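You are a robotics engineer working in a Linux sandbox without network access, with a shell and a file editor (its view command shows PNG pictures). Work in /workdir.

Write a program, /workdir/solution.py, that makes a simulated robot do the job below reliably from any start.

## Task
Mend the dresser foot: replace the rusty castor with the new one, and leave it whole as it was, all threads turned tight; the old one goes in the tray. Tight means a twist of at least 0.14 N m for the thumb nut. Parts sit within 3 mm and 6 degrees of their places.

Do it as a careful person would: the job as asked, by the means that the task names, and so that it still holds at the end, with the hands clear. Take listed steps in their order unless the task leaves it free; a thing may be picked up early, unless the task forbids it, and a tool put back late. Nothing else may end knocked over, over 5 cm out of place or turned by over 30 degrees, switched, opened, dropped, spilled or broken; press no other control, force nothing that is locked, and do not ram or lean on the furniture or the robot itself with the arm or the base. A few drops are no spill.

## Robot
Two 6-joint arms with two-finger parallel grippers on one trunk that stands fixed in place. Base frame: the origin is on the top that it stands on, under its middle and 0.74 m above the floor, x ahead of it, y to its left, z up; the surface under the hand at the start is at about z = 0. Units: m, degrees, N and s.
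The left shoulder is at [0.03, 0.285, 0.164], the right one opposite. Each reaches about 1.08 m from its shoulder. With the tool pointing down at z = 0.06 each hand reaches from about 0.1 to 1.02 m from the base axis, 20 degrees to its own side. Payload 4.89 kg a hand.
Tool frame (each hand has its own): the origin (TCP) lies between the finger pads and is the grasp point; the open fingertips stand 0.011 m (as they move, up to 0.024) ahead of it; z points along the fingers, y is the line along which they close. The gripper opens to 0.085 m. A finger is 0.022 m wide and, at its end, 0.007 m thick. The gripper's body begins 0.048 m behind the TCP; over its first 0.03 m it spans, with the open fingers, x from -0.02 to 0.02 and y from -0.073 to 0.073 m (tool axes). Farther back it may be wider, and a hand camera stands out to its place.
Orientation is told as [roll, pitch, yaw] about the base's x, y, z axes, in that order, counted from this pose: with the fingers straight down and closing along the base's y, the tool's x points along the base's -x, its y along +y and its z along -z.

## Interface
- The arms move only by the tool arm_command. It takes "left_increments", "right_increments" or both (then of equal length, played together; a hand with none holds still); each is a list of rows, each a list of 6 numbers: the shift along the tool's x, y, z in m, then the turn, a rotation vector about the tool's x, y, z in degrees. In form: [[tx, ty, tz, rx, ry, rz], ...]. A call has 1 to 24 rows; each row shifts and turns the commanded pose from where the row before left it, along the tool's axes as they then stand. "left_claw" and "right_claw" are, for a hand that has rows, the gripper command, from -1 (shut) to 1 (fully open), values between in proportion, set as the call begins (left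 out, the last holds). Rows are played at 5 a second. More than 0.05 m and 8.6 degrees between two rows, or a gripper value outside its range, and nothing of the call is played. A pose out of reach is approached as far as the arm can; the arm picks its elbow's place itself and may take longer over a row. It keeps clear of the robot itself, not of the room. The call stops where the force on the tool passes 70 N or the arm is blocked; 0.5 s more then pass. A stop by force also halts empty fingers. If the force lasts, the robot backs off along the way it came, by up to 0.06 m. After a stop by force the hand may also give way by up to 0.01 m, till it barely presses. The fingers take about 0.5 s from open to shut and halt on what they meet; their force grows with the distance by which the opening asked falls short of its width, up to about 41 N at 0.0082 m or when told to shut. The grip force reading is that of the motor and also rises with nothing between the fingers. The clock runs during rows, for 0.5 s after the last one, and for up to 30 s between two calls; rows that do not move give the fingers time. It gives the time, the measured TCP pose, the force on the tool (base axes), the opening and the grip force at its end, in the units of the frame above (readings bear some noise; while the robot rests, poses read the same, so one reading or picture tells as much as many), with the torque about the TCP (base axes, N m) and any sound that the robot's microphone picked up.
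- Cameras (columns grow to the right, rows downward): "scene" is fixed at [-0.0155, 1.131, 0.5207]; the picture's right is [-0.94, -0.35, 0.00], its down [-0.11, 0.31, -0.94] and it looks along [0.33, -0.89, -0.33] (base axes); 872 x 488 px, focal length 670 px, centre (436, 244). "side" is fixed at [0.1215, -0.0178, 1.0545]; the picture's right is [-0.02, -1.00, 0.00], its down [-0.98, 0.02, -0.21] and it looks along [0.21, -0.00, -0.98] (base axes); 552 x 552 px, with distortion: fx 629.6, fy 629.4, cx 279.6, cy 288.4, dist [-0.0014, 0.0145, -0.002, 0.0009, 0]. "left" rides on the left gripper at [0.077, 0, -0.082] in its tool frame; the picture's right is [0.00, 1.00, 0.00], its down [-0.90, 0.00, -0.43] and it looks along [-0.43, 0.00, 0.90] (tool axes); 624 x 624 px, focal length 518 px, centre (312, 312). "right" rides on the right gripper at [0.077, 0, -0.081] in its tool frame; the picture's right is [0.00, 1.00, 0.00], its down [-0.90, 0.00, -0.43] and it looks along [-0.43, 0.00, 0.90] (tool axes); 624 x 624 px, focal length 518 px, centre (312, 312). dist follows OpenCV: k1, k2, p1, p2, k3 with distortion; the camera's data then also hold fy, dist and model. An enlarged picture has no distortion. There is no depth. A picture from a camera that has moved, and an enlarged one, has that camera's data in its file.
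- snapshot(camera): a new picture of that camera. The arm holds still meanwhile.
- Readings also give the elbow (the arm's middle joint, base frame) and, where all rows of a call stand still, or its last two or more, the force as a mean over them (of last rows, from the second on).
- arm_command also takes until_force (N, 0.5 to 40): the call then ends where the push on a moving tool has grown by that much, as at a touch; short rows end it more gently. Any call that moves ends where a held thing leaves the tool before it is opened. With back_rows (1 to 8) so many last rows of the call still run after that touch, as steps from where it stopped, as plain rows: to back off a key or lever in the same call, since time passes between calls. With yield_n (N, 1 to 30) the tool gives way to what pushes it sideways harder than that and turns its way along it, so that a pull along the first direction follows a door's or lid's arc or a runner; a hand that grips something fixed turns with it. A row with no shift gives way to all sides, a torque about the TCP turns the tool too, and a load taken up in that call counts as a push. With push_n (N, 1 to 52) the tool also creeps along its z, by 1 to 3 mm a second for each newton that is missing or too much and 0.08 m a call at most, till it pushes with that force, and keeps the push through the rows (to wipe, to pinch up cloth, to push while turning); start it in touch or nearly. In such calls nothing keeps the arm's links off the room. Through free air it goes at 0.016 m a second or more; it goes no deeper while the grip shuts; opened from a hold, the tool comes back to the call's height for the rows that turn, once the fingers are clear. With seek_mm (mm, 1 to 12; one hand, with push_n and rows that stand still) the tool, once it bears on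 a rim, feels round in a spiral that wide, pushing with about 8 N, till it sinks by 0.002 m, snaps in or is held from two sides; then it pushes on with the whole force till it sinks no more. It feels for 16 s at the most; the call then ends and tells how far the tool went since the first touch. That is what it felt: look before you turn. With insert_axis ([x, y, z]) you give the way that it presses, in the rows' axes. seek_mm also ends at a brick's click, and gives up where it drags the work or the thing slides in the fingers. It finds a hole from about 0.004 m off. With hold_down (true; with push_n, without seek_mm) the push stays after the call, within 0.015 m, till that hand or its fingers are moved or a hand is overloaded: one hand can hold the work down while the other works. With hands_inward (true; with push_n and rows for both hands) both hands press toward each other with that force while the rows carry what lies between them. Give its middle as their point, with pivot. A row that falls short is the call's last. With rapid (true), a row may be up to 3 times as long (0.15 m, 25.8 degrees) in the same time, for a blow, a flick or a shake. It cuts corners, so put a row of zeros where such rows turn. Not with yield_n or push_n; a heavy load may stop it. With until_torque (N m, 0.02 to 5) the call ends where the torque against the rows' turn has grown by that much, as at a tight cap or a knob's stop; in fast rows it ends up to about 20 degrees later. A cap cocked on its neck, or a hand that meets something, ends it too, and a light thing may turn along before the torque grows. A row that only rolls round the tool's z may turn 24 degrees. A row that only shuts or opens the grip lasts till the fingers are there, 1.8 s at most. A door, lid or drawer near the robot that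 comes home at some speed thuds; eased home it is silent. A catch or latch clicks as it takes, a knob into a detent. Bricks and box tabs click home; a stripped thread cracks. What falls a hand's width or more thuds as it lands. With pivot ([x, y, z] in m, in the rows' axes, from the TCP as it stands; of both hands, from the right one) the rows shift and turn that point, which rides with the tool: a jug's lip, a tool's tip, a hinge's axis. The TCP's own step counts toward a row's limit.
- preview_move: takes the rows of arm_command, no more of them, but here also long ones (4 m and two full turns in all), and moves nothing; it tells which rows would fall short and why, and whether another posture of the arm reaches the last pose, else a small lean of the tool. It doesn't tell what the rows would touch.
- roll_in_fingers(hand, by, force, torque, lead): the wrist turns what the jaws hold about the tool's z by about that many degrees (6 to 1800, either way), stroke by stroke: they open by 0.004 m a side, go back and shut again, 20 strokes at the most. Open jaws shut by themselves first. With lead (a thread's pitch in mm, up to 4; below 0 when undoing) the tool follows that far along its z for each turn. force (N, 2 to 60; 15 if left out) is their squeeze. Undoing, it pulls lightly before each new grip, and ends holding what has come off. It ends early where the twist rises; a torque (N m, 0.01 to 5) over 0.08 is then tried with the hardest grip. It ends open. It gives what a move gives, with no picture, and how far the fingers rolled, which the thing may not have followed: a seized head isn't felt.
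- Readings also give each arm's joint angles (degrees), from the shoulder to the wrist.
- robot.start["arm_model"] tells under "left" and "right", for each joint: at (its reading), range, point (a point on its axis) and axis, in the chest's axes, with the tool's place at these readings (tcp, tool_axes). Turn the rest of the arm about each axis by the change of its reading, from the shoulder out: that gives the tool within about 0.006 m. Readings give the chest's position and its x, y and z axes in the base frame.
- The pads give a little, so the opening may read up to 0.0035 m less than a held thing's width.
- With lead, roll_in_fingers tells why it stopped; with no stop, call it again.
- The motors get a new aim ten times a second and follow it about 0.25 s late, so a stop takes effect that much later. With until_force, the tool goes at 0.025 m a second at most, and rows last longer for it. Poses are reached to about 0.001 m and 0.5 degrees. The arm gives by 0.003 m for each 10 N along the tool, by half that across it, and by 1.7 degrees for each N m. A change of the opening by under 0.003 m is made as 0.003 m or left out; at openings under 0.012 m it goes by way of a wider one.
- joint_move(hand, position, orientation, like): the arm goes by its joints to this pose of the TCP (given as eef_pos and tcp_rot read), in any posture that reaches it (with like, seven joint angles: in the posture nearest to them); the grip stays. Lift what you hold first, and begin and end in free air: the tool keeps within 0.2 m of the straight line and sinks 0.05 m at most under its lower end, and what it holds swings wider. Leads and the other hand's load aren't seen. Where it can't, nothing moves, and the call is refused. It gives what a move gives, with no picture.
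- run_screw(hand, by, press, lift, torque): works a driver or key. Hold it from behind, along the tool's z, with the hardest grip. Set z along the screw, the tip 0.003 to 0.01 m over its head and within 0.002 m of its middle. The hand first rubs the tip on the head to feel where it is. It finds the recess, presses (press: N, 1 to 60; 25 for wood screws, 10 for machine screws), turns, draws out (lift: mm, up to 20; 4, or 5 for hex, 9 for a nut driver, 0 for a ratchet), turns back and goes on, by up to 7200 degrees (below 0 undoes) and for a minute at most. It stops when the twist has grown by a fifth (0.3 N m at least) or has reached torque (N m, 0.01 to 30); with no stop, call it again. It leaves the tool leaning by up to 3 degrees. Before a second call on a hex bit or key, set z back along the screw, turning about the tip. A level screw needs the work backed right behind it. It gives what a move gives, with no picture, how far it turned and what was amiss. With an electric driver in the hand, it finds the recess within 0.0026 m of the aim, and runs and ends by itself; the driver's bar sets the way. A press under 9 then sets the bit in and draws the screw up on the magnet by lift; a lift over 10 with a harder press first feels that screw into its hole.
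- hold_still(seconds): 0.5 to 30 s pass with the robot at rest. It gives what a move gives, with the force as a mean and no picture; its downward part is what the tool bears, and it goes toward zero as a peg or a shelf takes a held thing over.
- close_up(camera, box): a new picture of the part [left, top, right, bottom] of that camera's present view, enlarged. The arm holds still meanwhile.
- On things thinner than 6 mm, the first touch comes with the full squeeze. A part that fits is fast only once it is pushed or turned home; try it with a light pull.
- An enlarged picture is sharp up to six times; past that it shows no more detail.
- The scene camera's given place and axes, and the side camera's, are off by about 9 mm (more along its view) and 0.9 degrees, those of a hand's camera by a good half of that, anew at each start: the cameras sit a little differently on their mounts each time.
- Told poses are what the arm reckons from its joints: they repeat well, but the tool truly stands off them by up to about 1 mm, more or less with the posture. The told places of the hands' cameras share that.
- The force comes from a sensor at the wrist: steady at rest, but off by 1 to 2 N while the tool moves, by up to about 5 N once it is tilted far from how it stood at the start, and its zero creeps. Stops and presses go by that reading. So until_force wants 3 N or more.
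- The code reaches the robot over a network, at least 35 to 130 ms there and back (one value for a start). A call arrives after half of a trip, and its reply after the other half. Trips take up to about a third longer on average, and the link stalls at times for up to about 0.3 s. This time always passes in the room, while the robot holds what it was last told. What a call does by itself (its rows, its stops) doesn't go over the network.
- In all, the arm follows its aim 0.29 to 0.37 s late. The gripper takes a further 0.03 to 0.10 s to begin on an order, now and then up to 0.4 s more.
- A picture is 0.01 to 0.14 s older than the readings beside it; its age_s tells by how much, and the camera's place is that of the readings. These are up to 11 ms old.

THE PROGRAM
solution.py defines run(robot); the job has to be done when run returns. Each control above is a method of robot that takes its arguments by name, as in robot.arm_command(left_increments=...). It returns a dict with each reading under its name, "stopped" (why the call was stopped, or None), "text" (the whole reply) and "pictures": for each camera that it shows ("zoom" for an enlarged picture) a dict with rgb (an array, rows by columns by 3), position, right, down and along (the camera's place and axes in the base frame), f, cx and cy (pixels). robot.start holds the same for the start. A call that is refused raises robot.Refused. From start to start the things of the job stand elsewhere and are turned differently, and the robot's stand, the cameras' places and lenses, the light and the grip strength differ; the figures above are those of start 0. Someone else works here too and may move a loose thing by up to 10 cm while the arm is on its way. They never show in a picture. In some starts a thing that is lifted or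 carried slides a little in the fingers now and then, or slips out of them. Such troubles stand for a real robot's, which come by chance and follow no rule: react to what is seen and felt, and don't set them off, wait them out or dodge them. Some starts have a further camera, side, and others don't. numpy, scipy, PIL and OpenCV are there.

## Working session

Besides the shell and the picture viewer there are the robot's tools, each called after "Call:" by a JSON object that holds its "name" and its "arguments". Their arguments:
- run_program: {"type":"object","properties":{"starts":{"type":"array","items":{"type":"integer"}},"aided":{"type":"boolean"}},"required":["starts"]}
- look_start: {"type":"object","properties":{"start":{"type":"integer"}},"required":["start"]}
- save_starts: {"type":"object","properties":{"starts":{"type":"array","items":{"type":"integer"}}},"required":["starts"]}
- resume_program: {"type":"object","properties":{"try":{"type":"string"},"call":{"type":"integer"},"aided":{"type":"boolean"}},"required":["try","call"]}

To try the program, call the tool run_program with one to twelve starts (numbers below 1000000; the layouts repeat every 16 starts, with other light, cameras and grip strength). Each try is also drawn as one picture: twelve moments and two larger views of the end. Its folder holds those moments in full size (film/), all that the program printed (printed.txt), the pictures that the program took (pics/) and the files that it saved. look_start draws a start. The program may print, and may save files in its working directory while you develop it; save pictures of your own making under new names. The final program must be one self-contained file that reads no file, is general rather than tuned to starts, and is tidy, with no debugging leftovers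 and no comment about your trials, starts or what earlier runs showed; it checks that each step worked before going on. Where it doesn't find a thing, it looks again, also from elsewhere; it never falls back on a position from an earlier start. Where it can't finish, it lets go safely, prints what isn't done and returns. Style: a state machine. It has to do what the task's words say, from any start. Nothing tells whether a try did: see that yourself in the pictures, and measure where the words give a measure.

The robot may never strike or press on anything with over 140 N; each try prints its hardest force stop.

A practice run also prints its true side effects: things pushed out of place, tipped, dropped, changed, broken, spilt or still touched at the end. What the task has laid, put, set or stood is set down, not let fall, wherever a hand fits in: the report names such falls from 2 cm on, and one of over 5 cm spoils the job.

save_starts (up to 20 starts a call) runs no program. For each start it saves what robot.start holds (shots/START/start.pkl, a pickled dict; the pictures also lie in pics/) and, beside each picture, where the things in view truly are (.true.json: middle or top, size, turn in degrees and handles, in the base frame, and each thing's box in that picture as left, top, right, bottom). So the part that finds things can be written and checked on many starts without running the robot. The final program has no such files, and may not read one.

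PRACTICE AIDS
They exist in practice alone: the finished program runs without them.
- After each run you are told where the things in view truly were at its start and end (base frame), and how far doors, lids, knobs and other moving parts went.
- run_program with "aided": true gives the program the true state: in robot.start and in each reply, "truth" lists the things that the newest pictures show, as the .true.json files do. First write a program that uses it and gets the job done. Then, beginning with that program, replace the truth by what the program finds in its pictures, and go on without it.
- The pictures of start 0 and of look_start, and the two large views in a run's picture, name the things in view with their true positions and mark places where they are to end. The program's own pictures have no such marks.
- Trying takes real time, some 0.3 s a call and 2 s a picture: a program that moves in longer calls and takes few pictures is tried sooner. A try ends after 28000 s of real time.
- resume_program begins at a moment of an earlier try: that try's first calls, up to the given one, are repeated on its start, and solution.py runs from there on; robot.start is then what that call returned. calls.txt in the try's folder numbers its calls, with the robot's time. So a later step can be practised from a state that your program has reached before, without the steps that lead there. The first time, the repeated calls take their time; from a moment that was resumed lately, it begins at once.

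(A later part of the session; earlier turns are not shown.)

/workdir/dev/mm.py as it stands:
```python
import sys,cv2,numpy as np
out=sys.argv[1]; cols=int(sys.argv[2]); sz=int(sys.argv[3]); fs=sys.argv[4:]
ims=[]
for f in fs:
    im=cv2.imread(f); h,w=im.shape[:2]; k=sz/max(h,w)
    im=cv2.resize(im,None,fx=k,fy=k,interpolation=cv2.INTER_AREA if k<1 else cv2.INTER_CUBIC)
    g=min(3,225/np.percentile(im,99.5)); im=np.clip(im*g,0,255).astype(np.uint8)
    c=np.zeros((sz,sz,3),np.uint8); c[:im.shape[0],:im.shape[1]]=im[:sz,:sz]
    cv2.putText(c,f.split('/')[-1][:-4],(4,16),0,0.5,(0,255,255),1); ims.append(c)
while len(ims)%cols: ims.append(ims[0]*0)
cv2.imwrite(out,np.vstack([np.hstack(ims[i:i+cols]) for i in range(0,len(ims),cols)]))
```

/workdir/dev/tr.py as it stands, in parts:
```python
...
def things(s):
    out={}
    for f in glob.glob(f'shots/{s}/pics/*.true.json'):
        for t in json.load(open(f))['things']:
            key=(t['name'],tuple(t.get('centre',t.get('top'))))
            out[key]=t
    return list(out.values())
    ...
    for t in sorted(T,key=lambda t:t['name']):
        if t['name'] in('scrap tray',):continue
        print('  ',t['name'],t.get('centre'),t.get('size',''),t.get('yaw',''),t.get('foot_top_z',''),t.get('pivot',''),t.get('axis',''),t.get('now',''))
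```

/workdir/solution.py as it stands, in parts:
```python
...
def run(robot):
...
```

```bash
cd /workdir; for D in $(ls -d runs/* | tail -12); do echo $D; grep -e FEAS -e real -e short -e stopped -e Error $D/printed.txt | cut -c1-150; done
```

```text
runs/005_start1
FEAS [ 0.289 -0.347  0.056] -176.0  -50:no -40:no -30:no -20:no -10:no 0:no 10:no 20:no 30:no 40:no 50:no
FEAS [ 0.289 -0.347  0.056] 4.0  -50:no -40:no -30:no -20:no -10:no 0:OK 10:OK 20:OK 30:OK 40:OK 50:OK
FEAS [ 0.269 -0.377  0.056] -176.0  -40:no -30:no -20:no 0:no 20:no 30:no 40:no
FEAS [ 0.269 -0.377  0.056] 4.0  -40:no -30:no -20:no 0:no 20:OK 30:OK 40:OK
right hand would fall short: row 6 (row 6: the arm would meet the robot's body; short by 0.008 m and 0.0 degrees; no clear posture reaches the last po
real 33.248042583465576
runs/005_start10
FEAS [ 0.225 -0.265  0.056] -163.0  -50:no -40:no -30:no -20:no -10:no 0:no 10:no 20:no 30:no 40:no 50:no
FEAS [ 0.225 -0.265  0.056] 17.0  -50:no -40:no -30:no -20:no -10:no 0:no 10:OK 20:OK 30:OK 40:OK 50:OK
FEAS [ 0.205 -0.295  0.056] -163.0  -40:no -30:no -20:no 0:no 20:no 30:no 40:no
FEAS [ 0.205 -0.295  0.056] 17.0  -40:no -30:no -20:no 0:no 20:OK 30:OK 40:OK
right hand would fall short: row 5, 6 (row 5: the arm would meet the robot's body; short by 0.02 m and 0.0 degrees; no clear posture reaches the last 
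real 33.10088872909546
runs/005_start11
FEAS [ 0.219 -0.184  0.056] -151.0  -50:no -40:no -30:no -20:no -10:no 0:no 10:no 20:no 30:no 40:no 50:no
FEAS [ 0.219 -0.184  0.056] 29.0  -50:no -40:no -30:no -20:no -10:OK 0:OK 10:OK 20:OK 30:OK 40:OK 50:OK
FEAS [ 0.199 -0.214  0.056] -151.0  -40:no -30:no -20:OK 0:OK 20:no 30:no 40:no
FEAS [ 0.199 -0.214  0.056] 29.0  -40:no -30:no -20:no 0:OK 20:OK 30:OK 40:OK
real 33.2680881023407
runs/005_start12
FEAS [ 0.244 -0.29   0.056] -146.0  -50:OK -40:OK -30:OK -20:OK -10:OK 0:OK 10:no 20:no 30:no 40:no 50:no
FEAS [ 0.244 -0.29   0.056] 34.0  -50:no -40:no -30:no -20:no -10:no 0:OK 10:OK 20:OK 30:OK 40:OK 50:OK
FEAS [ 0.224 -0.32   0.056] -146.0  -40:OK -30:OK -20:OK 0:no 20:no 30:no 40:no
FEAS [ 0.224 -0.32   0.056] 34.0  -40:no -30:no -20:no 0:no 20:OK 30:OK 40:OK
right hand would fall short: row 5, 6 (row 5: the arm would meet the robot's body; short by 0.004 m and 0.0 degrees; no clear posture reaches the last
real 37.63863825798035
runs/005_start2
FEAS [ 0.218 -0.278  0.056] -163.0  -50:no -40:no -30:no -20:no -10:no 0:no 10:no 20:no 30:no 40:no 50:no
FEAS [ 0.218 -0.278  0.056] 17.0  -50:no -40:no -30:no -20:no -10:no 0:no 10:OK 20:OK 30:OK 40:OK 50:OK
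FEAS [ 0.198 -0.308  0.056] -163.0  -40:no -30:no -20:no 0:no 20:no 30:no 40:no
FEAS [ 0.198 -0.308  0.056] 17.0  -40:no -30:no -20:no 0:no 20:OK 30:OK 40:OK
right hand would fall short: row 5, 6 (row 5: the arm would meet the robot's body; short by 0.029 m and 0.0 degrees; no clear posture reaches the last
real 31.758665084838867
runs/005_start3
FEAS [ 0.202 -0.296  0.056] -165.0  -50:no -40:no -30:no -20:no -10:no 0:no 10:no 20:no 30:no 40:no 50:no
FEAS [ 0.202 -0.296  0.056] 15.0  -50:no -40:no -30:no -20:no -10:no 0:no 10:no 20:OK 30:OK 40:OK 50:OK
FEAS [ 0.182 -0.326  0.056] -165.0  -40:no -30:no -20:no 0:no 20:no 30:no 40:no
FEAS [ 0.182 -0.326  0.056] 15.0  -40:no -30:no -20:no 0:no 20:no 30:OK 40:OK
right hand would fall short: row 5, 6 (row 5: the arm would meet the robot's body; short by 0.05 m and 0.0 degrees; no clear posture reaches the last 
real 35.23113012313843
runs/005_start4
FEAS [ 0.208 -0.14   0.056] 8.0  -50:no -40:no -30:OK -20:OK -10:OK 0:OK 10:OK 20:OK 30:OK 40:OK 50:OK
FEAS [ 0.208 -0.14   0.056] -172.0  -50:no -40:no -30:no -20:no -10:no 0:no 10:no 20:no 30:no 40:no 50:no
FEAS [ 0.188 -0.17   0.056] 8.0  -40:no -30:no -20:no 0:OK 20:OK 30:OK 40:OK
FEAS [ 0.188 -0.17   0.056] -172.0  -40:no -30:no -20:no 0:no 20:no 30:no 40:no
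right hand would fall short: row 4, 5, 6, 7, 8 (row 4: joint 6 at its end (1 is at the shoulder); short by 0.004 m and 12.0 degrees; another posture o
real 34.16094470024109
runs/005_start5
FEAS [ 0.213 -0.227  0.056] -100.0  -50:OK -40:OK -30:OK -20:OK -10:OK 0:OK 10:no 20:no 30:no 40:no 50:no
FEAS [ 0.213 -0.227  0.056] 80.0  -50:no -40:no -30:no -20:no -10:no 0:OK 10:OK 20:OK 30:OK 40:OK 50:OK
FEAS [ 0.193 -0.257  0.056] -100.0  -40:OK -30:OK -20:OK 0:no 20:no 30:no 40:no
FEAS [ 0.193 -0.257  0.056] 80.0  -40:no -30:no -20:no 0:no 20:OK 30:OK 40:OK
right hand would fall short: row 7 (row 7: the arm would meet the robot's body; short by 0.009 m and 0.0 degrees; no clear posture reaches the last po
real 32.04731035232544
runs/005_start6
FEAS [ 0.241 -0.323  0.056] 22.0  -50:no -40:no -30:no -20:no -10:no 0:no 10:OK 20:OK 30:OK 40:OK 50:OK
FEAS [ 0.241 -0.323  0.056] -158.0  -50:OK -40:OK -30:OK -20:OK -10:OK 0:no 10:no 20:no 30:no 40:no 50:no
FEAS [ 0.221 -0.353  0.056] 22.0  -40:no -30:no -20:no 0:no 20:OK 30:OK 40:OK
FEAS [ 0.221 -0.353  0.056] -158.0  -40:OK -30:OK -20:OK 0:no 20:no 30:no 40:no
right hand would fall short: row 7, 8 (row 7: the arm would meet the robot's body; short by 0.021 m and 0.0 degrees; no clear posture reaches the last
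real 36.824188232421875
runs/005_start7
FEAS [ 0.212 -0.229  0.056] -164.0  -50:no -40:no -30:no -20:no -10:no 0:no 10:no 20:no 30:no 40:no 50:no
FEAS [ 0.212 -0.229  0.056] 16.0  -50:no -40:no -30:no -20:no -10:no 0:OK 10:OK 20:OK 30:OK 40:OK 50:OK
FEAS [ 0.192 -0.259  0.056] -164.0  -40:no -30:no -20:no 0:no 20:no 30:no 40:no
FEAS [ 0.192 -0.259  0.056] 16.0  -40:no -30:no -20:no 0:no 20:OK 30:OK 40:OK
right hand would fall short: row 5, 6 (row 5: the arm would meet the robot's body; short by 0.006 m and 0.0 degrees; no clear posture reaches the last
real 33.807448387145996
runs/005_start8
FEAS [ 0.239 -0.26   0.056] 151.0  -50:OK -40:OK -30:OK -20:OK -10:OK 0:OK 10:no 20:no 30:no 40:no 50:no
FEAS [ 0.239 -0.26   0.056] -29.0  -50:no -40:no -30:no -20:no -10:no 0:OK 10:OK 20:OK 30:OK 40:OK 50:OK
FEAS [ 0.219 -0.29   0.056] 151.0  -40:OK -30:OK -20:OK 0:no 20:no 30:no 40:no
FEAS [ 0.219 -0.29   0.056] -29.0  -40:no -30:no -20:no 0:no 20:no 30:OK 40:OK
right hand would fall short: row 5 (row 5: the arm would meet the robot's body; short by 0.058 m and 0.0 degrees; no clear posture reaches the last po
real 33.06141114234924
runs/005_start9
FEAS [ 0.223 -0.188  0.056] -131.0  -50:OK -40:OK -30:OK -20:OK -10:OK 0:OK 10:OK 20:no 30:no 40:no 50:no
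FEAS [ 0.223 -0.188  0.056] 49.0  -50:no -40:no -30:no -20:no -10:OK 0:OK 10:OK 20:OK 30:OK 40:OK 50:OK
FEAS [ 0.203 -0.218  0.056] -131.0  -40:OK -30:OK -20:OK 0:OK 20:no 30:no 40:no
FEAS [ 0.203 -0.218  0.056] 49.0  -40:no -30:no -20:no 0:OK 20:OK 30:OK 40:OK
real 31.90284252166748
```

```bash
cd /workdir
ls runs/005_start1/pics | grep png | tr '\n' ' '; F=""; for s in 3 6 9; do F="$F $(ls runs/005_start$s/pics/*.png | tail -n +5 | sed -n '1p;3p;5p;6p;8p;10p')"; done; python3 dev/mm.py dev/a.png 6 320 $F
```

```text
000_left.png 000_right.png 000_scene.png 000_side.png 006_right.png 044_right.png 045_zoom.png 048_right.png 050_right.png 052_right.png 055_right.png 057_right.png 060_right.png 062_right.png 064_right.png 
```

View /workdir/dev/a.png

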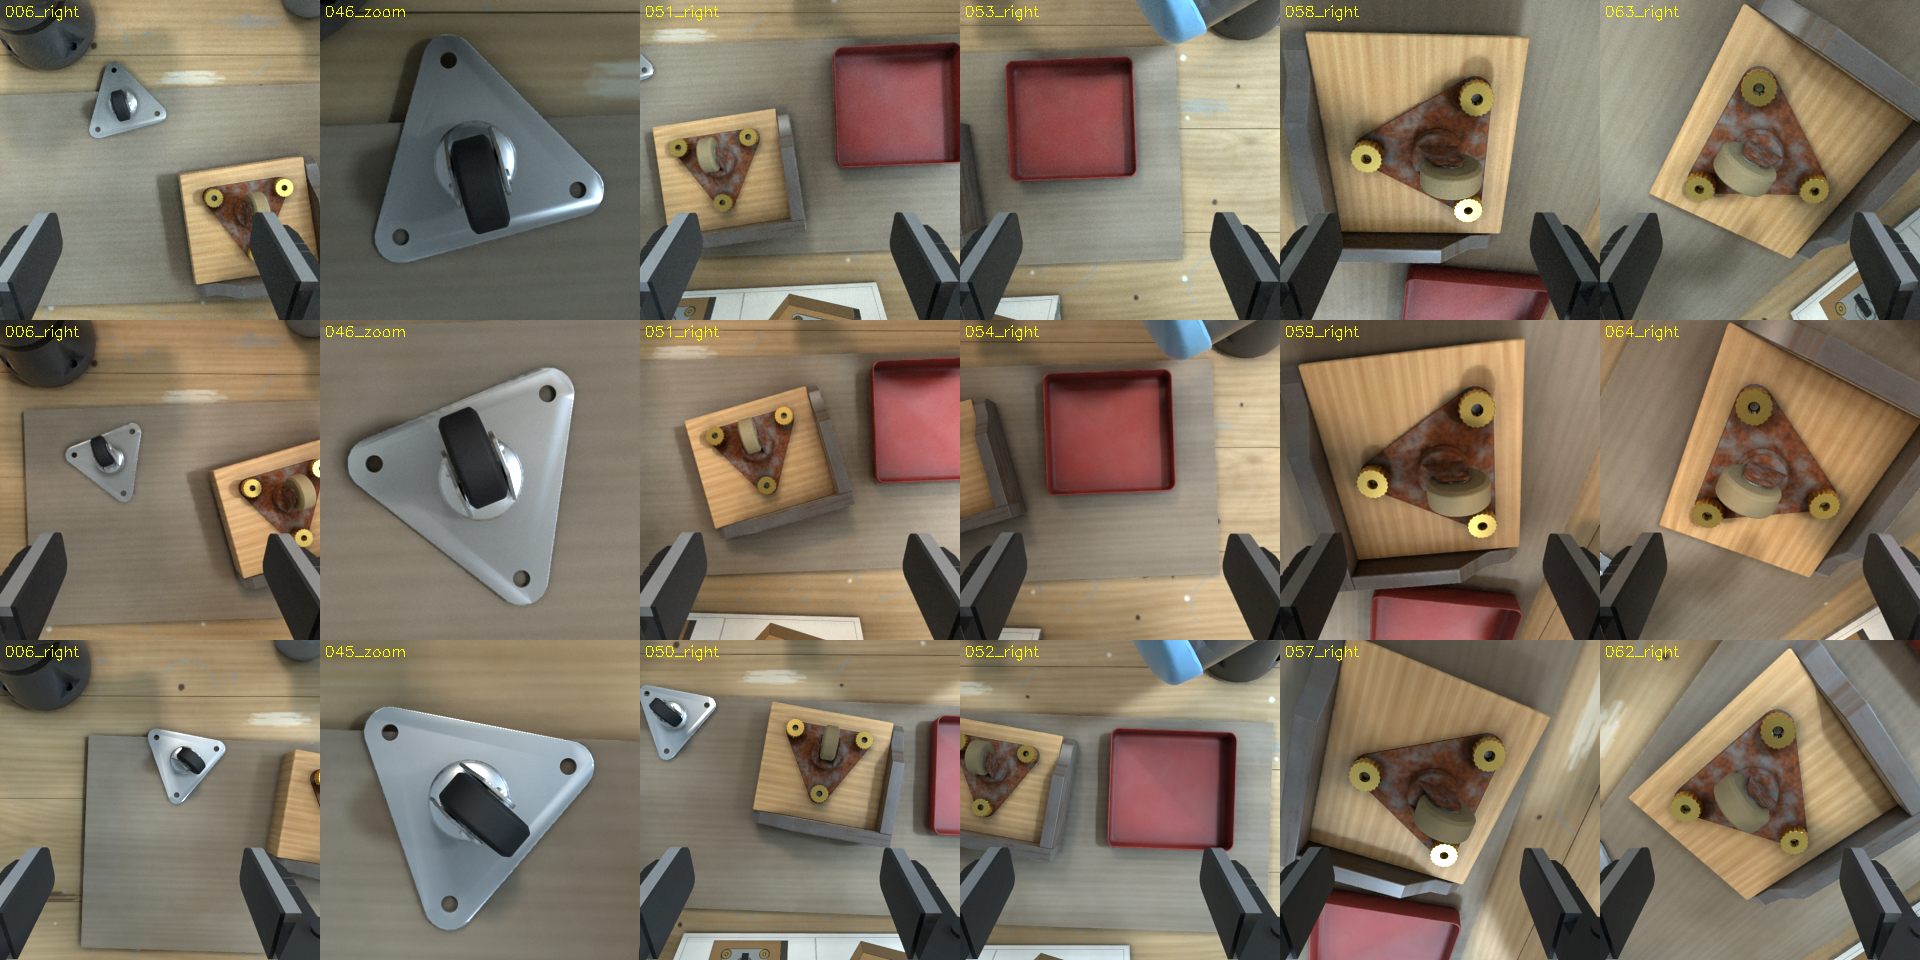

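```bash
cd /workdir; cat > dev/vis.py <<'E'
import itertools
import cv2
import numpy as np
from scipy.optimize import least_squares
from scipy.spatial.transform import Rotation

MM=1e-3
BOARD_Z=0.009; FOOT_Z=0.049; PLATE_T=0.003; NUT_H=0.015; NUT_R=0.012; BORE_R=0.0043; BOLT_R=0.056; HOLE_R=0.0045; CORNER_R=0.014
SEATED_Z=FOOT_Z+PLATE_T+NUT_H
UP=np.array([0.,0.,1.])
def heading(deg):
    a=np.radians(deg); return np.stack([np.cos(a),np.sin(a),0*a],-1)
def bearing(v): return np.degrees(np.arctan2(v[1],v[0]))
def wrap(a,period=360.): return (a+period/2)%period-period/2
def turn(deg): return Rotation.from_rotvec(deg,degrees=True).as_matrix()
def corners(centre,angle): return centre+BOLT_R*heading(angle+np.array([0.,120.,240.]))

class View:
    def __init__(self,picture,mount=np.zeros(6)):
        self.picture=picture
        told=np.column_stack([picture[k] for k in('right','down','along')])
        self.axes=told@turn(mount[3:])
        self.position=picture['position']+told@mount[:3]
        self.f,self.centre=picture['f'],np.array([picture['cx'],picture['cy']])-0.5
    def pixels(self,points):
        local=(points-self.position)@self.axes
        return self.f*local[...,:2]/np.maximum(local[...,2:],1e-6)+self.centre
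    def on_level(self,pixel,z):
        ray=self.axes@np.append((pixel-self.centre)/self.f,1.)
        return self.position+ray*(z-self.position[2])/ray[2]
    def colours(self,points,blur=0.7):
        rgb=cv2.GaussianBlur(self.picture['rgb'].astype(np.float32),(0,0),blur)
        px=self.pixels(points).astype(np.float32)
        return cv2.remap(rgb,px,None,cv2.INTER_LINEAR,borderMode=cv2.BORDER_REPLICATE)
    def sees(self,points,margin=2):
        px=self.pixels(points); h,w=self.picture['rgb'].shape[:2]
        return ((px>margin)&(px<np.array([w,h])-1-margin)).all(-1)

class Plan:
    def __init__(self,view,centre,half,step):
        ticks=np.arange(-half,half+step/2,step)
        x,y=np.meshgrid(ticks,ticks,indexing='ij')
        self.points=centre+np.stack([x,y,0*x],-1); self.step=step
        scale=step*view.f/np.linalg.norm(centre-view.position)
        self.rgb=view.colours(self.points,max(0.7,0.6*scale))
        self.seen=view.sees(self.points)
        self.log=np.log(self.rgb+8)
        gx,gy=np.gradient(self.log,axis=(0,1))
        xx,yy,xy=(gx*gx).sum(-1),(gy*gy).sum(-1),(gx*gy).sum(-1)
        weight=self.seen/(xx+yy+0.06**2)
        self.edges=[((xx-yy)*weight).astype(np.float32),(2*xy*weight).astype(np.float32)]
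    def match(self,points,normals):
        cells=np.round(points[:,:2]/self.step).astype(int); n=np.abs(cells).max()
        double=2*np.arctan2(normals[:,1],normals[:,0]); score=0
        for edges,part in zip(self.edges,(np.cos(double),np.sin(double))):
            kernel=np.zeros((2*n+1,2*n+1),np.float32)
            np.add.at(kernel,(cells[:,0]+n,cells[:,1]+n),part/len(cells))
            score=score+cv2.filter2D(edges,-1,kernel,borderType=cv2.BORDER_CONSTANT)
        return score
    def circle(self,radius):
        rays=heading(np.arange(0,360,5.)); return self.match(radius*rays,rays)
    def mean(self,image,inner,outer):
        n=int(outer/self.step); r=np.hypot(*np.mgrid[-n:n+1,-n:n+1])*self.step
        kernel=((r>=inner)&(r<=outer)).astype(np.float32)
        return cv2.filter2D(image.astype(np.float32),-1,kernel/kernel.sum())
    def peaks(self,score,least,apart,most=12):
        n=2*int(apart/self.step)+1
        tops=np.argwhere((score>=cv2.dilate(score,np.ones((n,n))))&(score>least))
        tops=sorted(map(tuple,tops),key=lambda c:-score[c])[:most]
        return [(self.points[c],float(score[c])) for c in tops]

def fit_ring(view,centre,band,radii,axes=np.eye(3),reach=1.5*MM):
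    angles=np.arange(0,360,5.); flat=heading(angles); rays=flat@axes.T
    r=np.arange(0,max(*radii,band[1])+reach+MM,0.1*MM)
    for span in (reach,reach,1.0*MM):
        points=centre+r[None,:,None]*rays[:,None]
        log=np.log(view.colours(points)+8)
        slope=np.linalg.norm(np.gradient(log,axis=1),axis=-1)
        slope=cv2.GaussianBlur(slope,(7,1),1.2)
        noise=np.median(slope[:,(r>band[0])&(r<band[1])])
        rows,found=[],[]
        for k,radius in enumerate(radii):
            order=np.flatnonzero(abs(r-radius)<span)[::1 if radius>band[1] else -1]
            s=slope[:,order]
            top=(s[:,1:-1]>=s[:,:-2])&(s[:,1:-1]>s[:,2:])&(s[:,1:-1]>np.maximum(0.35*s.max(1,keepdims=True),3*noise+1e-3))
            good=top.any(1)&view.sees(points[:,order[-1]])
            rows.append(np.column_stack([flat[good,:2],np.eye(len(radii))[np.full(good.sum(),k)]]))
            found.append(r[order[top.argmax(1)+1]][good]-radius)
        rows,found=np.vstack(rows),np.concatenate(found)
        if len(found)<20: return centre,0.,None
        weights=np.ones(len(found))
        for scale in (1,.6,.4,.3,.3,.3):
            sol=np.linalg.lstsq(rows*weights[:,None],found*weights,rcond=None)[0]
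            miss=found-rows@sol
            weights=1/(1+(miss/(scale*MM))**2)
        centre=centre+axes[:,:2]@sol[:2]
    return centre,float((abs(miss)<0.45*MM).sum()/(len(angles)*len(radii))),sol[2:]

def nut_score(plan):
    rim,bore=plan.circle(NUT_R),plan.circle(BORE_R)
    r,g,b=np.moveaxis(plan.log,-1,0)
    brass=(g-b)-1.5*(r-g)
    lift=plan.mean(brass,6*MM,10*MM)-plan.mean(brass,15*MM,20*MM)
    return (0.5*rim+0.3*bore+np.clip(lift,-0.1,0.3)).astype(np.float32)

def fit_nut(view,top): return fit_ring(view,top,(6*MM,10*MM),(BORE_R,NUT_R))

def triangle(points):
    centre=points.mean(0); a=np.radians([bearing(p-centre) for p in points])
    return centre,np.degrees(np.angle(np.exp(3j*a).sum()))/3

def best_triangle(peaks,slack):
    best,pick=0,None
    for trio in itertools.combinations(peaks,3):
        pts=np.array([p for p,_ in trio])
        sides=np.linalg.norm(pts-np.roll(pts,1,0),axis=1)
        score=sum(s for _,s in trio)
        if abs(sides-BOLT_R*3**.5).max()<slack and score>best: best,pick=score,pts
    return None if pick is None else (*triangle(pick),best)

def calibrate(sights,centre,angle):
    def miss(x):
        pts=corners(np.append(x[6:8],centre[2]),x[8])
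        out=[(View(pic,x[:6]).on_level(px,centre[2])-pts[k])[:2]/(0.2*MM) for pic,k,px in sights]
        return np.concatenate(out+[x[:3]/(5*MM),x[3:6]/0.6])
    fit=least_squares(miss,np.r_[np.zeros(6),centre[:2],angle],x_scale=[MM]*3+[.1]*3+[MM,MM,.1],loss='soft_l1')
    return fit.x[:6],np.append(fit.x[6:8],centre[2]),fit.x[8],fit.fun[:-6].reshape(-1,2)*0.2
E
cat > dev/io_.py <<'E'
import json,glob,cv2,numpy as np
def load(f):
    d=json.load(open(f[:-4]+'.json')); d={k:(np.array(v) if isinstance(v,list) else v) for k,v in d.items()}
    d['rgb']=cv2.imread(f)[...,::-1].copy(); d['file']=f; return d
def pics(run): return [load(f) for f in sorted(glob.glob(run+'/pics/*.png'),key=lambda f:int(f.split('/')[-1].split('_')[0])) if '/000_' not in f]
def tile(ims,cols,sz,out,labels=None):
    T=[]
    for i,im in enumerate(ims):
        im=np.asarray(im,np.float32)
        if im.ndim==2: im=np.dstack([im]*3)
        im=cv2.resize(im,(sz,sz),interpolation=cv2.INTER_AREA if im.shape[0]>sz else cv2.INTER_CUBIC)
        im=np.ascontiguousarray(np.clip(im*min(3,235/max(1,np.percentile(im,99))),0,255).astype(np.uint8)[...,::-1])
        if labels: cv2.putText(im,str(labels[i]),(3,13),0,0.42,(0,255,255),1)
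        T.append(im)
    while len(T)%cols: T.append(T[0]*0)
    cv2.imwrite(out,np.vstack([np.hstack(T[i:i+cols]) for i in range(0,len(T),cols)]))
E
cat > dev/t1.py <<'E'
import sys; sys.path.insert(0,'dev')
from vis import *; from io_ import *; from tr import things
np.set_printoptions(precision=2,suppress=True,linewidth=200)
for s in range(1,13):
    P=pics(f'runs/005_start{s}'); tn=np.array([t['centre'] for t in things(s) if t['name']=='thumb nut'])
    v=View(P[4]); pl=Plan(v,np.array([.35,0,SEATED_Z]),.22,1*MM); pk=pl.peaks(nut_score(pl),0.2,8*MM)
    c,a,sc=best_triangle(pk,5*MM)
    sights=[];Q=[];RR=[]
    for p in P[6:]:
        v=View(p); pl=Plan(v,c,.085,.8*MM); k2=pl.peaks(nut_score(pl),0.25,8*MM)
        for k,g in enumerate(corners(c,a)):
            near=[q for q in k2 if np.linalg.norm(q[0]-g)<0.022]
            if not near: Q.append(0); continue
            x,q,rr=fit_nut(v,near[0][0]); Q.append(q); RR.append(rr)
            if q>0.5: sights.append((p,k,v.pixels(x)))
    m,c2,a2,res=calibrate(sights,c,a)
    print(s,np.array([q for _,q in pk[:5]]),'q',np.min(Q).round(2),np.median(Q).round(2),len(sights),'rr',np.median(RR,0)*1e3,'mount',m[:3]*1e3,m[3:],'rms',res.std().round(2),abs(res).max().round(2),'err',(c2-tn.mean(0))[:2]*1e3,round(a2-triangle(tn)[1],1))
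E
python3 dev/t1.py
```

```text
1 [0.96 0.95 0.89 0.51 0.43] q 0.78 0.9 15 rr [-0.26 -0.03] mount [-2.38  3.44 -0.94] [ 0.59  0.38 -0.02] rms 0.12 0.41 err [-0.87 -0.38] -0.3
2 [0.96 0.95 0.93 0.53 0.48] q 0.74 0.92 15 rr [-0.28 -0.21] mount [ 3.04  2.18 -3.25] [ 0.36  0.19 -0.06] rms 0.1 0.27 err [-0.44 -1.  ] -0.4
3 [0.98 0.9  0.89 0.48 0.47] q 0.72 0.87 15 rr [-0.33 -0.07] mount [ 1.11  0.57 -2.75] [ 0.22  0.18 -0.02] rms 0.11 0.21 err [ 0.68 -0.1 ] 0.5
4 [1.03 1.03 0.87 0.51 0.5 ] q 0.78 0.9 15 rr [-0.27 -0.27] mount [-0.16  0.19 -4.7 ] [ 0.54 -0.21 -0.06] rms 0.11 0.33 err [-0.73  0.28] -0.3
5 [0.95 0.95 0.93 0.53 0.49] q 0.74 0.86 15 rr [-0.33 -0.09] mount [-4.55 -0.36 -1.39] [-0.2  -0.3  -0.08] rms 0.14 0.3 err [-0.15  0.66] 0.1
6 [1.01 0.95 0.93 0.53 0.4 ] q 0.77 0.89 15 rr [-0.29  0.17] mount [-3.    0.77  2.46] [ 0.02  0.17 -0.22] rms 0.15 0.33 err [ 1.23 -0.03] 0.1
7 [0.99 0.95 0.93 0.55 0.47] q 0.74 0.83 15 rr [-0.5  -0.13] mount [-0.34  2.85 -5.23] [ 0.78  0.33 -0.1 ] rms 0.14 0.29 err [0.12 0.37] 0.1
8 [0.97 0.94 0.91 0.51 0.5 ] q 0.69 0.85 15 rr [-0.16  0.44] mount [-0.89 -2.36  6.62] [0.54 0.25 0.01] rms 0.19 0.54 err [ 0.38 -0.42] 0.4
9 [1.02 1.02 0.92 0.53 0.52] q 0.78 0.91 15 rr [-0.34 -0.32] mount [ 5.14  3.23 -5.26] [ 0.59  0.27 -0.12] rms 0.17 0.28 err [-0.85 -0.08] -0.1
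10 [1.05 1.05 1.01 0.53 0.46] q 0.73 0.87 15 rr [-0.26  0.3 ] mount [-0.57  1.86  5.13] [ 0.35  0.04 -0.66] rms 0.12 0.23 err [0.69 0.35] 0.5
11 [0.98 0.97 0.97 0.52 0.52] q 0.69 0.85 15 rr [-0.47 -0.45] mount [-1.55  1.74 -9.17] [-0.15 -0.01 -0.29] rms 0.17 0.39 err [ 0.59 -0.9 ] 0.4
12 [0.94 0.94 0.93 0.53 0.5 ] q 0.84 0.92 15 rr [-0.08  0.12] mount [-3.18 -0.8   2.54] [ 0.14  0.41 -0.02] rms 0.11 0.27 err [0.05 0.07] -0.3
```

```bash
cd /workdir; cat >> dev/vis.py <<'E'

WHEEL_R=0.021; WHEEL_W=0.017; TRAIL=0.010; AXLE_H=0.041
def rounded(vertices,radius,spacing=2*MM):
    pts,nrm=[],[]
    for a,b,c in zip(vertices,np.roll(vertices,-1,0),np.roll(vertices,-2,0)):
        out,nxt=bearing(b-a)-90,bearing(c-b)-90
        for t in np.arange(0,1,spacing/np.linalg.norm(b-a)):
            pts.append(a+t*(b-a)); nrm.append(out)
        for t in np.arange(0,(nxt-out)%360,np.degrees(spacing/radius)):
            pts.append(b); nrm.append(out+t)
    nrm=heading(np.array(nrm))
    return np.array(pts)+radius*nrm,nrm

def plate_outline(angle):
    holes=corners(np.zeros(3),angle); pts,nrm=rounded(holes,CORNER_R)
    rays=heading(np.arange(0,360,15.))
    return np.vstack([pts]+[h+HOLE_R*rays for h in holes]),np.vstack([nrm]+[rays]*3)

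def find_shape(plan,outline,angles,allowed=True):
    best=(-1,None,None)
    for angle in angles:
        score=plan.match(*outline(angle))*allowed
        cell=np.unravel_index(score.argmax(),score.shape)
        if score[cell]>best[0]: best=(float(score[cell]),plan.points[cell],float(angle))
    return best

def fit_hole(view,c,axes=np.eye(3)): return fit_ring(view,c,(6*MM,9*MM),(HOLE_R,),axes)

def wheel_score(view,base,angle,R=WHEEL_R,W=WHEEL_W,smooth=None):
    along,across=heading(angle),heading(angle+90); t=np.radians(np.arange(0,360,10.))[:,None]
    hub=base+TRAIL*along+AXLE_H*UP; rim=np.cos(t)*along+np.sin(t)*UP
    body=np.vstack([hub+(R-cut)*rim+side*(W/2-1.5*MM+cut)*across for side in(-1,1) for cut in(0,1.5*MM)])
    hull=cv2.convexHull(view.pixels(body).astype(np.float32))[:,0]
    hull=np.vstack([hull,hull[:1]]); run=np.r_[0,np.cumsum(np.linalg.norm(np.diff(hull,axis=0),axis=1))]
    at=np.linspace(0,run[-1],120,endpoint=False)
    pts=np.column_stack([np.interp(at,run,hull[:,k]) for k in(0,1)])
    tang=np.roll(pts,-1,0)-np.roll(pts,1,0); double=2*np.arctan2(tang[:,1],tang[:,0])+np.pi
    e=cv2.remap(smooth,pts[None].astype(np.float32),None,cv2.INTER_LINEAR)[0]
    return float((e[:,0]*np.cos(double)+e[:,1]*np.sin(double)).mean())

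def edge_field(view,size):
    log=np.log(cv2.GaussianBlur(view.picture['rgb'].astype(np.float32),(0,0),max(0.7,size))+8)
    gy,gx=np.gradient(log,axis=(0,1))
    xx,yy,xy=(gx*gx).sum(-1),(gy*gy).sum(-1),(gx*gy).sum(-1)
    return (np.dstack([xx-yy,2*xy])/(xx+yy+(0.08/max(size,1))**2)[...,None]).astype(np.float32)

def find_wheel(view,base):
    field=edge_field(view,0.5*MM*view.f/np.linalg.norm(base+AXLE_H*UP-view.position))
    angles=np.arange(-180,180,1.5); s=[wheel_score(view,base,a,smooth=field) for a in angles]
    return angles[np.argmax(s)],max(s),np.array(s)

TRAY=(0.19,0.18); TRAY_TOP=0.037
def find_tray(view,centre):
    plan=Plan(view,np.append(centre[:2],0.03),0.26,2*MM)
    r,g,b=np.moveaxis(plan.log,-1,0)
    red=((r-g)-1.5*np.abs(g-b)>0.25)&plan.seen
    red=cv2.morphologyEx(red.astype(np.uint8),cv2.MORPH_OPEN,np.ones((3,3)))
    for c in sorted(cv2.findContours(red,cv2.RETR_EXTERNAL,cv2.CHAIN_APPROX_SIMPLE)[0],key=cv2.contourArea)[::-1][:1]:
        (col,row),size,ang=cv2.minAreaRect(c)
        return plan.points[round(row),round(col)],np.array(size)*plan.step,-ang
E
cat > dev/t2.py <<'E'
import sys,time,pickle; sys.path.insert(0,'dev')
from vis import *; from io_ import *; from tr import things
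np.set_printoptions(precision=2,suppress=True,linewidth=200)
M={};dims=[]
for s in range(1,13):
    P=pics(f'runs/005_start{s}'); T=things(s); tn=np.array([t['centre'] for t in T if t['name']=='thumb nut'])
    v=View(P[4]); pl=Plan(v,np.array([.35,0,SEATED_Z]),.22,1*MM); pk=pl.peaks(nut_score(pl),0.2,8*MM)
    c,a,sc=best_triangle(pk,5*MM); sights=[]
    for p in P[6:]:
        v=View(p); pl=Plan(v,c,.085,.8*MM); k2=pl.peaks(nut_score(pl),0.25,8*MM)
        for k,g in enumerate(corners(c,a)):
            near=[q for q in k2 if np.linalg.norm(q[0]-g)<0.022]
            x,q,rr=fit_nut(v,near[0][0]); sights.append((p,k,v.pixels(x)))
    m,c2,a2,res=calibrate(sights,c,a); M[s]=(m,c2,a2)
    nc=[t for t in T if t['name']=='new castor'][0]; n=np.array(nc['centre'])-0.0133*heading(nc['yaw']+90)
    t0=time.time()
    sc,pc,pa=find_shape(Plan(View(P[0],m),np.array([.28,-.24,.012]),.24,1.25*MM),plate_outline,np.arange(0,120,2.5))
    t1=time.time()-t0
    v=View(P[1],m); sc2,pc,pa=find_shape(Plan(v,pc,.09,1*MM),plate_outline,pa+np.arange(-6,7,1.5))
    H=[fit_hole(v,h) for h in corners(pc,pa)]; pc,pa=triangle(np.array([h[0] for h in H]))
    base=pc-PLATE_T*UP; wa,ws,S=find_wheel(v,base)
    second=S[abs(wrap(np.arange(-180,180,1.5)-wa))>30].max()
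    vo=View(P[6],m); oa,os_,S=find_wheel(vo,c2-0.018*UP); sec2=S[abs(wrap(np.arange(-180,180,1.5)-oa))>30].max()
    oc=[t for t in T if t['name']=='rusty castor'][0]
    tr=find_tray(View(P[5],m),np.array([.33,.22])); tt=[t for t in T if t['name']=='scrap tray'][0]
    print(s,'plate %.2f %.2f %.1fs'%(sc,sc2,t1),np.array([h[1] for h in H]),(np.mean([h[2] for h in H])*1e3).round(2),(pc-n)[:2]*1e3,round(wrap(pa-nc['yaw']-90,120),1),'wheel %.1f %.2f %.2f'%(wrap(wa-nc['yaw']+90),ws,second),'old %.1f %.2f %.2f'%(wrap(oa-oc['yaw']+90),os_,sec2),'tray',(tr[0]-tt['top'])[:2]*1e3,tr[1]*1e3,round(wrap(tr[2]-tt['yaw'],90)))
    for vv,b,an in((v,base,wa),(vo,c2-0.018*UP,oa),(View(P[8],m),c2-0.018*UP,oa),(View(P[9],m),c2-0.018*UP,oa)):
        f=edge_field(vv,1); dims.append([[wheel_score(vv,b,an,R*MM,W*MM,f) for W in np.arange(14,20.1,1)] for R in np.arange(18,23.1,.5)])
print(np.mean(dims,0)); pickle.dump(M,open('dev/mounts005.pkl','wb'))
E
python3 dev/t2.py
```

```text
1 plate 0.81 0.91 0.6s [1. 1. 1.] -0.33 [-0.3   0.08] -0.2 wheel 0.5 0.73 0.25 old -2.5 0.63 0.25 tray [-3.  1.] [183.82 193.93] 0
2 plate 0.90 0.93 0.5s [1. 1. 1.] -0.42 [-0.34 -0.64] -0.4 wheel 1.0 0.72 0.14 old -0.5 0.60 0.27 tray [0. 0.] [192.93 183.01] 0
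3 plate 0.88 0.92 0.5s [1.   0.99 1.  ] -0.47 [ 0.94 -0.14] 0.1 wheel 0.0 0.78 0.18 old -3.0 0.61 0.28 tray [-1. -2.] [183.21 193.05] 0
4 plate 0.94 0.94 0.6s [1. 1. 1.] -0.37 [-1.55  0.19] 0.1 wheel 1.0 0.76 0.18 old -1.0 0.55 0.24 tray [-3.  3.] [183.36 195.49] 0
5 plate 0.91 0.93 0.7s [1. 1. 1.] -0.27 [0.24 0.97] -0.1 wheel -0.5 0.78 0.15 old -1.0 0.56 0.26 tray [-2.  0.] [180. 192.] 0
6 plate 0.88 0.92 0.6s [1.   1.   0.97] -0.46 [ 0.02 -0.49] 0.4 wheel 0.5 0.73 0.20 old -1.0 0.66 0.28 tray [ 0. -1.] [183.03 193.23] 0
7 plate 0.86 0.91 0.6s [1.  0.6 1. ] -0.5 [1.43 0.68] 0.0 wheel -1.0 0.76 0.17 old -1.0 0.59 0.28 tray [-1.  1.] [182. 192.] 0
8 plate 0.92 0.95 0.6s [1.   1.   0.97] -0.49 [ 0.51 -0.94] -0.3 wheel 0.5 0.75 0.18 old -1.5 0.61 0.23 tray [-3. -1.] [192. 182.] 0
9 plate 0.93 0.94 0.6s [1. 1. 1.] -0.34 [-0.34  0.19] 0.3 wheel 0.5 0.73 0.15 old -0.5 0.57 0.27 tray [-1.  1.] [193.52 182.95] 0
10 plate 0.90 0.93 0.6s [1. 1. 1.] -0.34 [0.95 0.37] 0.2 wheel -0.5 0.77 0.15 old -1.5 0.63 0.26 tray [-1.  0.] [180. 192.] 0
11 plate 0.95 0.95 0.6s [1. 1. 1.] -0.32 [ 1.77 -0.29] 0.4 wheel -0.5 0.70 0.14 old -1.0 0.54 0.27 tray [-2.  2.] [194.01 182.93] 0
12 plate 0.90 0.93 0.6s [1. 1. 1.] -0.19 [0.78 0.28] 0.0 wheel 0.5 0.72 0.17 old -0.5 0.62 0.25 tray [0. 2.] [193.84 183.35] 0
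[[0.16 0.18 0.19 0.28 0.34 0.34 0.29]
 [0.16 0.18 0.2  0.29 0.35 0.35 0.3 ]
 [0.16 0.18 0.2  0.31 0.37 0.37 0.3 ]
 [0.17 0.18 0.22 0.33 0.39 0.39 0.31]
 [0.18 0.19 0.24 0.37 0.43 0.41 0.32]
 [0.21 0.23 0.3  0.43 0.48 0.44 0.33]
 [0.25 0.29 0.38 0.52 0.54 0.47 0.35]
 [0.31 0.37 0.48 0.6  0.59 0.5  0.38]
 [0.37 0.44 0.55 0.63 0.58 0.49 0.38]
 [0.36 0.43 0.52 0.55 0.49 0.41 0.33]
 [0.31 0.36 0.41 0.43 0.38 0.32 0.25]]
```

```bash
cd /workdir; sed -i 's/WHEEL_R=0.021; WHEEL_W=0.017/WHEEL_R=0.022; WHEEL_W=0.0175/; s/BORE_R=0.0043/BORE_R=0.0041/; s/HOLE_R=0.0045/HOLE_R=0.0042/' dev/vis.py
cat > dev/logger.py <<'E'

# ---- dev logger ----
_LOG=open('log.txt','w',buffering=1)
def log(*a):
    with np.printoptions(precision=4,suppress=True,linewidth=250): print(*a,file=_LOG)
class _Proxy:
    def __init__(s,r): s._r=r; s.start=r.start; s.Refused=r.Refused; s.n=0
    def __getattr__(s,name):
        def f(**k):
            s.n+=1
            d=getattr(s._r,name)(**k)
            txt=' | '.join(l for l in d['text'].split('\n') if not l.startswith(('left','right_','chest','time','right joints')))[:170]
            if 'right_eef_pos' in d:
                rows=k.get('right_increments'); a={x:(round(y,3) if isinstance(y,float) else y) for x,y in k.items() if 'increments' not in x}
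                log(f"#{s.n} t{d['time']}",'L' if rows is None else f'{len(rows)}r',a or '',d['right_eef_pos'],d['right_tcp_rot'],'F',d.get('right_mean force',d['right_ft_force']),'T',d['right_torque'],'g',d['right_finger_gap'],d['right_gripper_force'],txt)
            else:
                log(f'#{s.n}',name,txt if name=='preview_move' else '')
                if d.get('truth') and name!='preview_move':
                    log('   TRUTH',[(t['name'].replace('castor ','').replace('thumb ',''),t['centre'],t.get('yaw',t.get('now')),t.get('tilt','')) for t in d['truth'] if 'centre' in t and t['name'] in ('thumb nut','new castor','rusty castor','dresser foot','new castor fork','rusty castor fork')])
            return d
        return f
_run=run
def run(robot): _run(_Proxy(robot))
E
cat > dev/hand.py <<'E'

DOWN=np.diag([-1.,1.,-1.]); OPEN=0.085; PITCH=0.00125; REACH=0.024
LOOK_LEAN=25.6
def attitude(yaw,lean=0.): return Rotation.from_euler('yz',[lean,yaw],degrees=True).as_matrix()@DOWN
STILL=[0.]*6
class Hand:
    def __init__(self,robot,side):
        self.robot,self.side,self.reading=robot,side,robot.start
        self.aim,self.aim_axes=self.position,self.axes
        j=self.read('joint angles'); rot=self.read('tcp_rot'); self.lean=rot[1]; self.yaw=rot[2]
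        if side=='right': self.yaw=j[0]-j[-1]+wrap(rot[2]-j[0]+j[-1])
        self.mount=np.zeros(6)
        self.camera_at=np.array([0.077,0,-0.0815]); self.camera_along=np.array([-0.432,0,0.902])
    def read(self,name): return self.reading[f'{self.side}_{name}']
    @property
    def position(self): return np.array(self.read('eef_pos'))
    @property
    def axes(self): return Rotation.from_euler('xyz',self.read('tcp_rot'),degrees=True).as_matrix()@DOWN
    @property
    def force(self): return np.array(self.reading.get(f'{self.side}_mean force',self.read('ft_force')))
    @property
    def gap(self): return self.read('finger_gap')
    def play(self,rows,gap=None,trust=0.,**options):
        if gap is not None: options[f'{self.side}_claw']=float(np.clip(2*gap/OPEN-1,-1,1))
        rows=[[float(v) for v in row] for row in rows]
        self.reading=self.robot.arm_command(**{f'{self.side}_increments':rows},**options)
        for row in rows:
            self.aim=self.aim+self.aim_axes@row[:3]; self.aim_axes=self.aim_axes@turn(row[3:])
        stopped=self.reading['stopped']
        if stopped or 'push_n' in options or np.linalg.norm(self.position-self.aim)>0.006: trust=1.
        self.aim=self.aim+trust*(self.position-self.aim)
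        self.aim_axes=self.aim_axes@turn(trust*Rotation.from_matrix(self.aim_axes.T@self.axes).as_rotvec(degrees=True))
        self.yaw+=wrap(bearing(self.aim_axes[:,1])-90-self.yaw-sum(-r[5] for r in rows))+sum(-r[5] for r in rows)
        return stopped
    def rows_to(self,stops,step=0.045,angle=8.):
        p,axes,yaw,lean=self.aim,self.aim_axes,self.yaw,self.lean; rows=[]
        for q,yaw2,lean2 in stops:
            n=int(max(1,np.ceil(np.linalg.norm(q-p)/step),np.ceil(np.hypot(yaw2-yaw,lean2-lean)/angle)))
            for t in np.arange(1,n+1)/n:
                nxt=attitude(yaw+t*(yaw2-yaw),lean+t*(lean2-lean))
                rows.append([*(axes.T@(q-p)/n),*Rotation.from_matrix(axes.T@nxt).as_rotvec(degrees=True)]); axes=nxt
            p,yaw,lean=q,yaw2,lean2
        return rows
    def move(self,p,yaw=None,lean=None,gap=None,step=0.045,trust=0.4,**options):
        yaw=self.yaw if yaw is None else yaw; lean=self.lean if lean is None else lean
        rows=self.rows_to([(np.asarray(p,float),yaw,lean)],step); stopped=None
        for i in range(0,len(rows),24):
            stopped=self.play(rows[i:i+24],gap,trust if i+24>=len(rows) else 0,**options)
            if stopped: break
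        self.lean=lean
        return stopped
    def can(self,stops):
        rows=self.rows_to(stops,0.1,40)
        return 'fall short' not in self.robot.preview_move(**{f'{self.side}_increments':[[float(v) for v in r] for r in rows]})['text']
    def grip(self,gap): self.play([STILL],gap)
    def weigh(self): self.play([STILL]*2); return self.force
    def roll_rows(self,deg,pitch=0.,most=23.):
        n=int(np.ceil(abs(deg)/most)); return [[0,0,-pitch*deg/360/n,0,0,-deg/n]]*n
    def see(self): return View(self.robot.snapshot(camera=self.side)['pictures'][self.side],self.mount)
    def look(self,target,distance,yaw=0.,lean=LOOK_LEAN,gap=None):
        self.move(target-attitude(yaw,lean)@(self.camera_at+distance*self.camera_along),yaw,lean,gap)
        return self.see()
E
cat > dev/e1.py <<'E'

def survey(h,l):
    l.move([*l.aim[:2],0.42]); l.move([0.45,0.50,0.45])
    h.move([*h.aim[:2],0.36])
    v=h.look(np.array([0.35,0,0.01]),0.42)
    pl=Plan(v,np.array([.35,0,SEATED_Z]),.22,1*MM); c,a,sc=best_triangle(pl.peaks(nut_score(pl),0.5,8*MM),5*MM)
    sights=[]
    for yaw,d,lean in ((0,.28,25.6),(100,0.21,0),(10,0.19,0),(-50,0.21,0),(-110,0.19,0)):
        v=h.look(c,d,yaw,lean); pl=Plan(v,c,.085,.8*MM); k2=pl.peaks(nut_score(pl),0.3,8*MM)
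        if lean: top=v.picture
        for k,g in enumerate(corners(c,a)):
            near=[q for q in k2 if np.linalg.norm(q[0]-g)<0.022]
            if near:
                x,q,rr=fit_nut(v,near[0][0])
                if q>0.5: sights.append((v.picture,k,v.pixels(x)))
    h.mount,c,a,res=calibrate(sights,c,a)
    wa,ws,_=find_wheel(View(top,h.mount),c-0.018*UP)
    log('SURVEY',h.mount,c,a,res.std(),wa,ws)
    return c,a,wa

def sector(nut,c,wa):
    hub=c+TRAIL*heading(wa); b=bearing(hub-nut)
    side=wrap(bearing(c-nut)-wa)
    mid=b if abs(side)<20 else b-8*np.sign(side)
    return wrap(mid-10,180)+10

def undo(h,top,mid):
    h.move([*h.aim[:2],0.15],gap=0.036); h.move([*top[:2],0.15],mid-45,0)
    h.move(top+0.04*UP)
    x,q,rr=fit_nut(h.see(),top); log('NUT',x,q,rr); top=x if q>.5 else top
    h.move(top+0.017*UP,until_force=5)
    base=h.weigh(); h.see(); turned=0
    for i in range(45):
        sweep=90 if turned<4.5*360 else 240
        if sweep==240 and h.yaw>mid-60: h.play(h.roll_rows(-100-h.yaw))
        rows=[STILL]+h.roll_rows(sweep,PITCH)+[[0,0,-1.2*MM,0,0,0],STILL,STILL]
        h.play(rows,gap=0.012); turned+=sweep
        log('STROKE',turned,h.force-base)
        if h.force[2]-base[2]>-1.5:
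            s=h.move(h.aim+0.004*UP,until_force=4); log('OFF?',s); h.see()
            if not s: return True
            h.move(h.aim-0.001*UP)
        h.play([STILL]+h.roll_rows(-sweep)+[[0,0,1.2*MM,0,0,0],STILL,STILL],gap=0.032,trust=0.2); base=h.force
        if i%5==0: h.see()

def run(robot):
    h,l=Hand(robot,'right'),Hand(robot,'left')
    c,a,wa=survey(h,l)
    h.move([*h.aim[:2],0.25],0,0)
    v=h.look(np.array([0.33,0.22,0.01]),0.42); tray=find_tray(v,np.array([.33,.22]))[0]
    for k,top in enumerate(corners(c,a)):
        undo(h,top,sector(top,c,wa))
        h.move([*h.aim[:2],0.15]); spot=np.array([0.42,c[1]-0.17-0.06*k,0.15])
        h.move(spot,90); h.move([*spot[:2],0.052]); h.see()
        h.move([*spot[:2],0.028],until_force=4); h.grip(0.04); h.see(); h.move([*spot[:2],0.07]); h.see()
    h.move([*h.aim[:2],0.16],gap=0.05)
    v=h.look(c,0.26); wa,ws,_=find_wheel(v,c-0.018*UP); log('OLD',wa,ws)
    g=c+0.006*heading(wa); yaw=wrap(wa-10,180)+10
    h.move([*g[:2],0.15],yaw,0); h.move([*g[:2],0.115]); h.move([*g[:2],0.097],until_force=5); h.see(); h.weigh()
    h.grip(0); h.weigh(); h.see()
    h.move([*g[:2],0.117],until_force=12); h.weigh(); h.see(); h.move([*g[:2],0.13])
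    for dy in (0,60,-60,120):
        log('TRAY',dy,h.can([(np.array([*tray[:2],0.13]),yaw+dy,0),(np.array([*tray[:2],0.058]),yaw+dy,0)]))
    h.move([*tray[:2],0.13]); h.see(); h.move([*tray[:2],0.072]); h.move([*tray[:2],0.05],until_force=4); h.grip(0.05); h.see()
    h.move([*tray[:2],0.16]); h.see()
    h.look(c,0.26); robot.close_up(camera='right',box=[156,156,468,468])
    for yaw in (60,-60): h.look(c,0.2,yaw,0)
    h.move([*h.aim[:2],0.25],0,0)
    v=h.look(np.array([0.28,-0.24,0.01]),0.42)
    sc,pc,pa=find_shape(Plan(v,np.array([.28,-.24,.012]),.24,1.25*MM),plate_outline,np.arange(0,120,2.5))
    v=h.look(pc,0.28); sc2,pc,pa=find_shape(Plan(v,pc,.09,1*MM),plate_outline,pa+np.arange(-6,7,1.5))
    pc,pa=triangle(np.array([fit_hole(v,x)[0] for x in corners(pc,pa)])); wa,ws,_=find_wheel(v,pc-PLATE_T*UP); log('NEW',pc,pa,wa,ws)
    g=pc+0.006*heading(wa); g[2]=0.057
    for lean,yaw in [(le*s,wrap(wa+f)) for le in (0,15,25,35,45) for s in (1,-1) for f in (0,180)]:
        if -130<yaw<150 and h.can([(g+0.13*UP,yaw,lean),(g+0.05*UP,yaw,lean),(g,yaw,lean)]): break
    log('GRASP',yaw,lean)
    h.move(g+0.13*UP,yaw,lean); h.move(g+0.02*UP); h.see(); h.move(g,until_force=5); h.weigh(); h.grip(0); h.weigh(); h.see()
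    h.move(g+0.012*UP); h.weigh(); h.see()
    h.move(g+0.075*UP); h.move([c[0]-0.0,c[1]-0.17,0.132]); h.see()
    h.move(h.aim,yaw-np.sign(yaw)*90); h.see(); h.move([c[0],c[1],0.132]); h.see(); h.move([c[0],c[1],0.117]); h.see()
E
cat dev/vis.py dev/hand.py dev/e1.py dev/logger.py > solution.py; python3 -c "import solution"; rm -f log.txt
```

```text
(no output)
```

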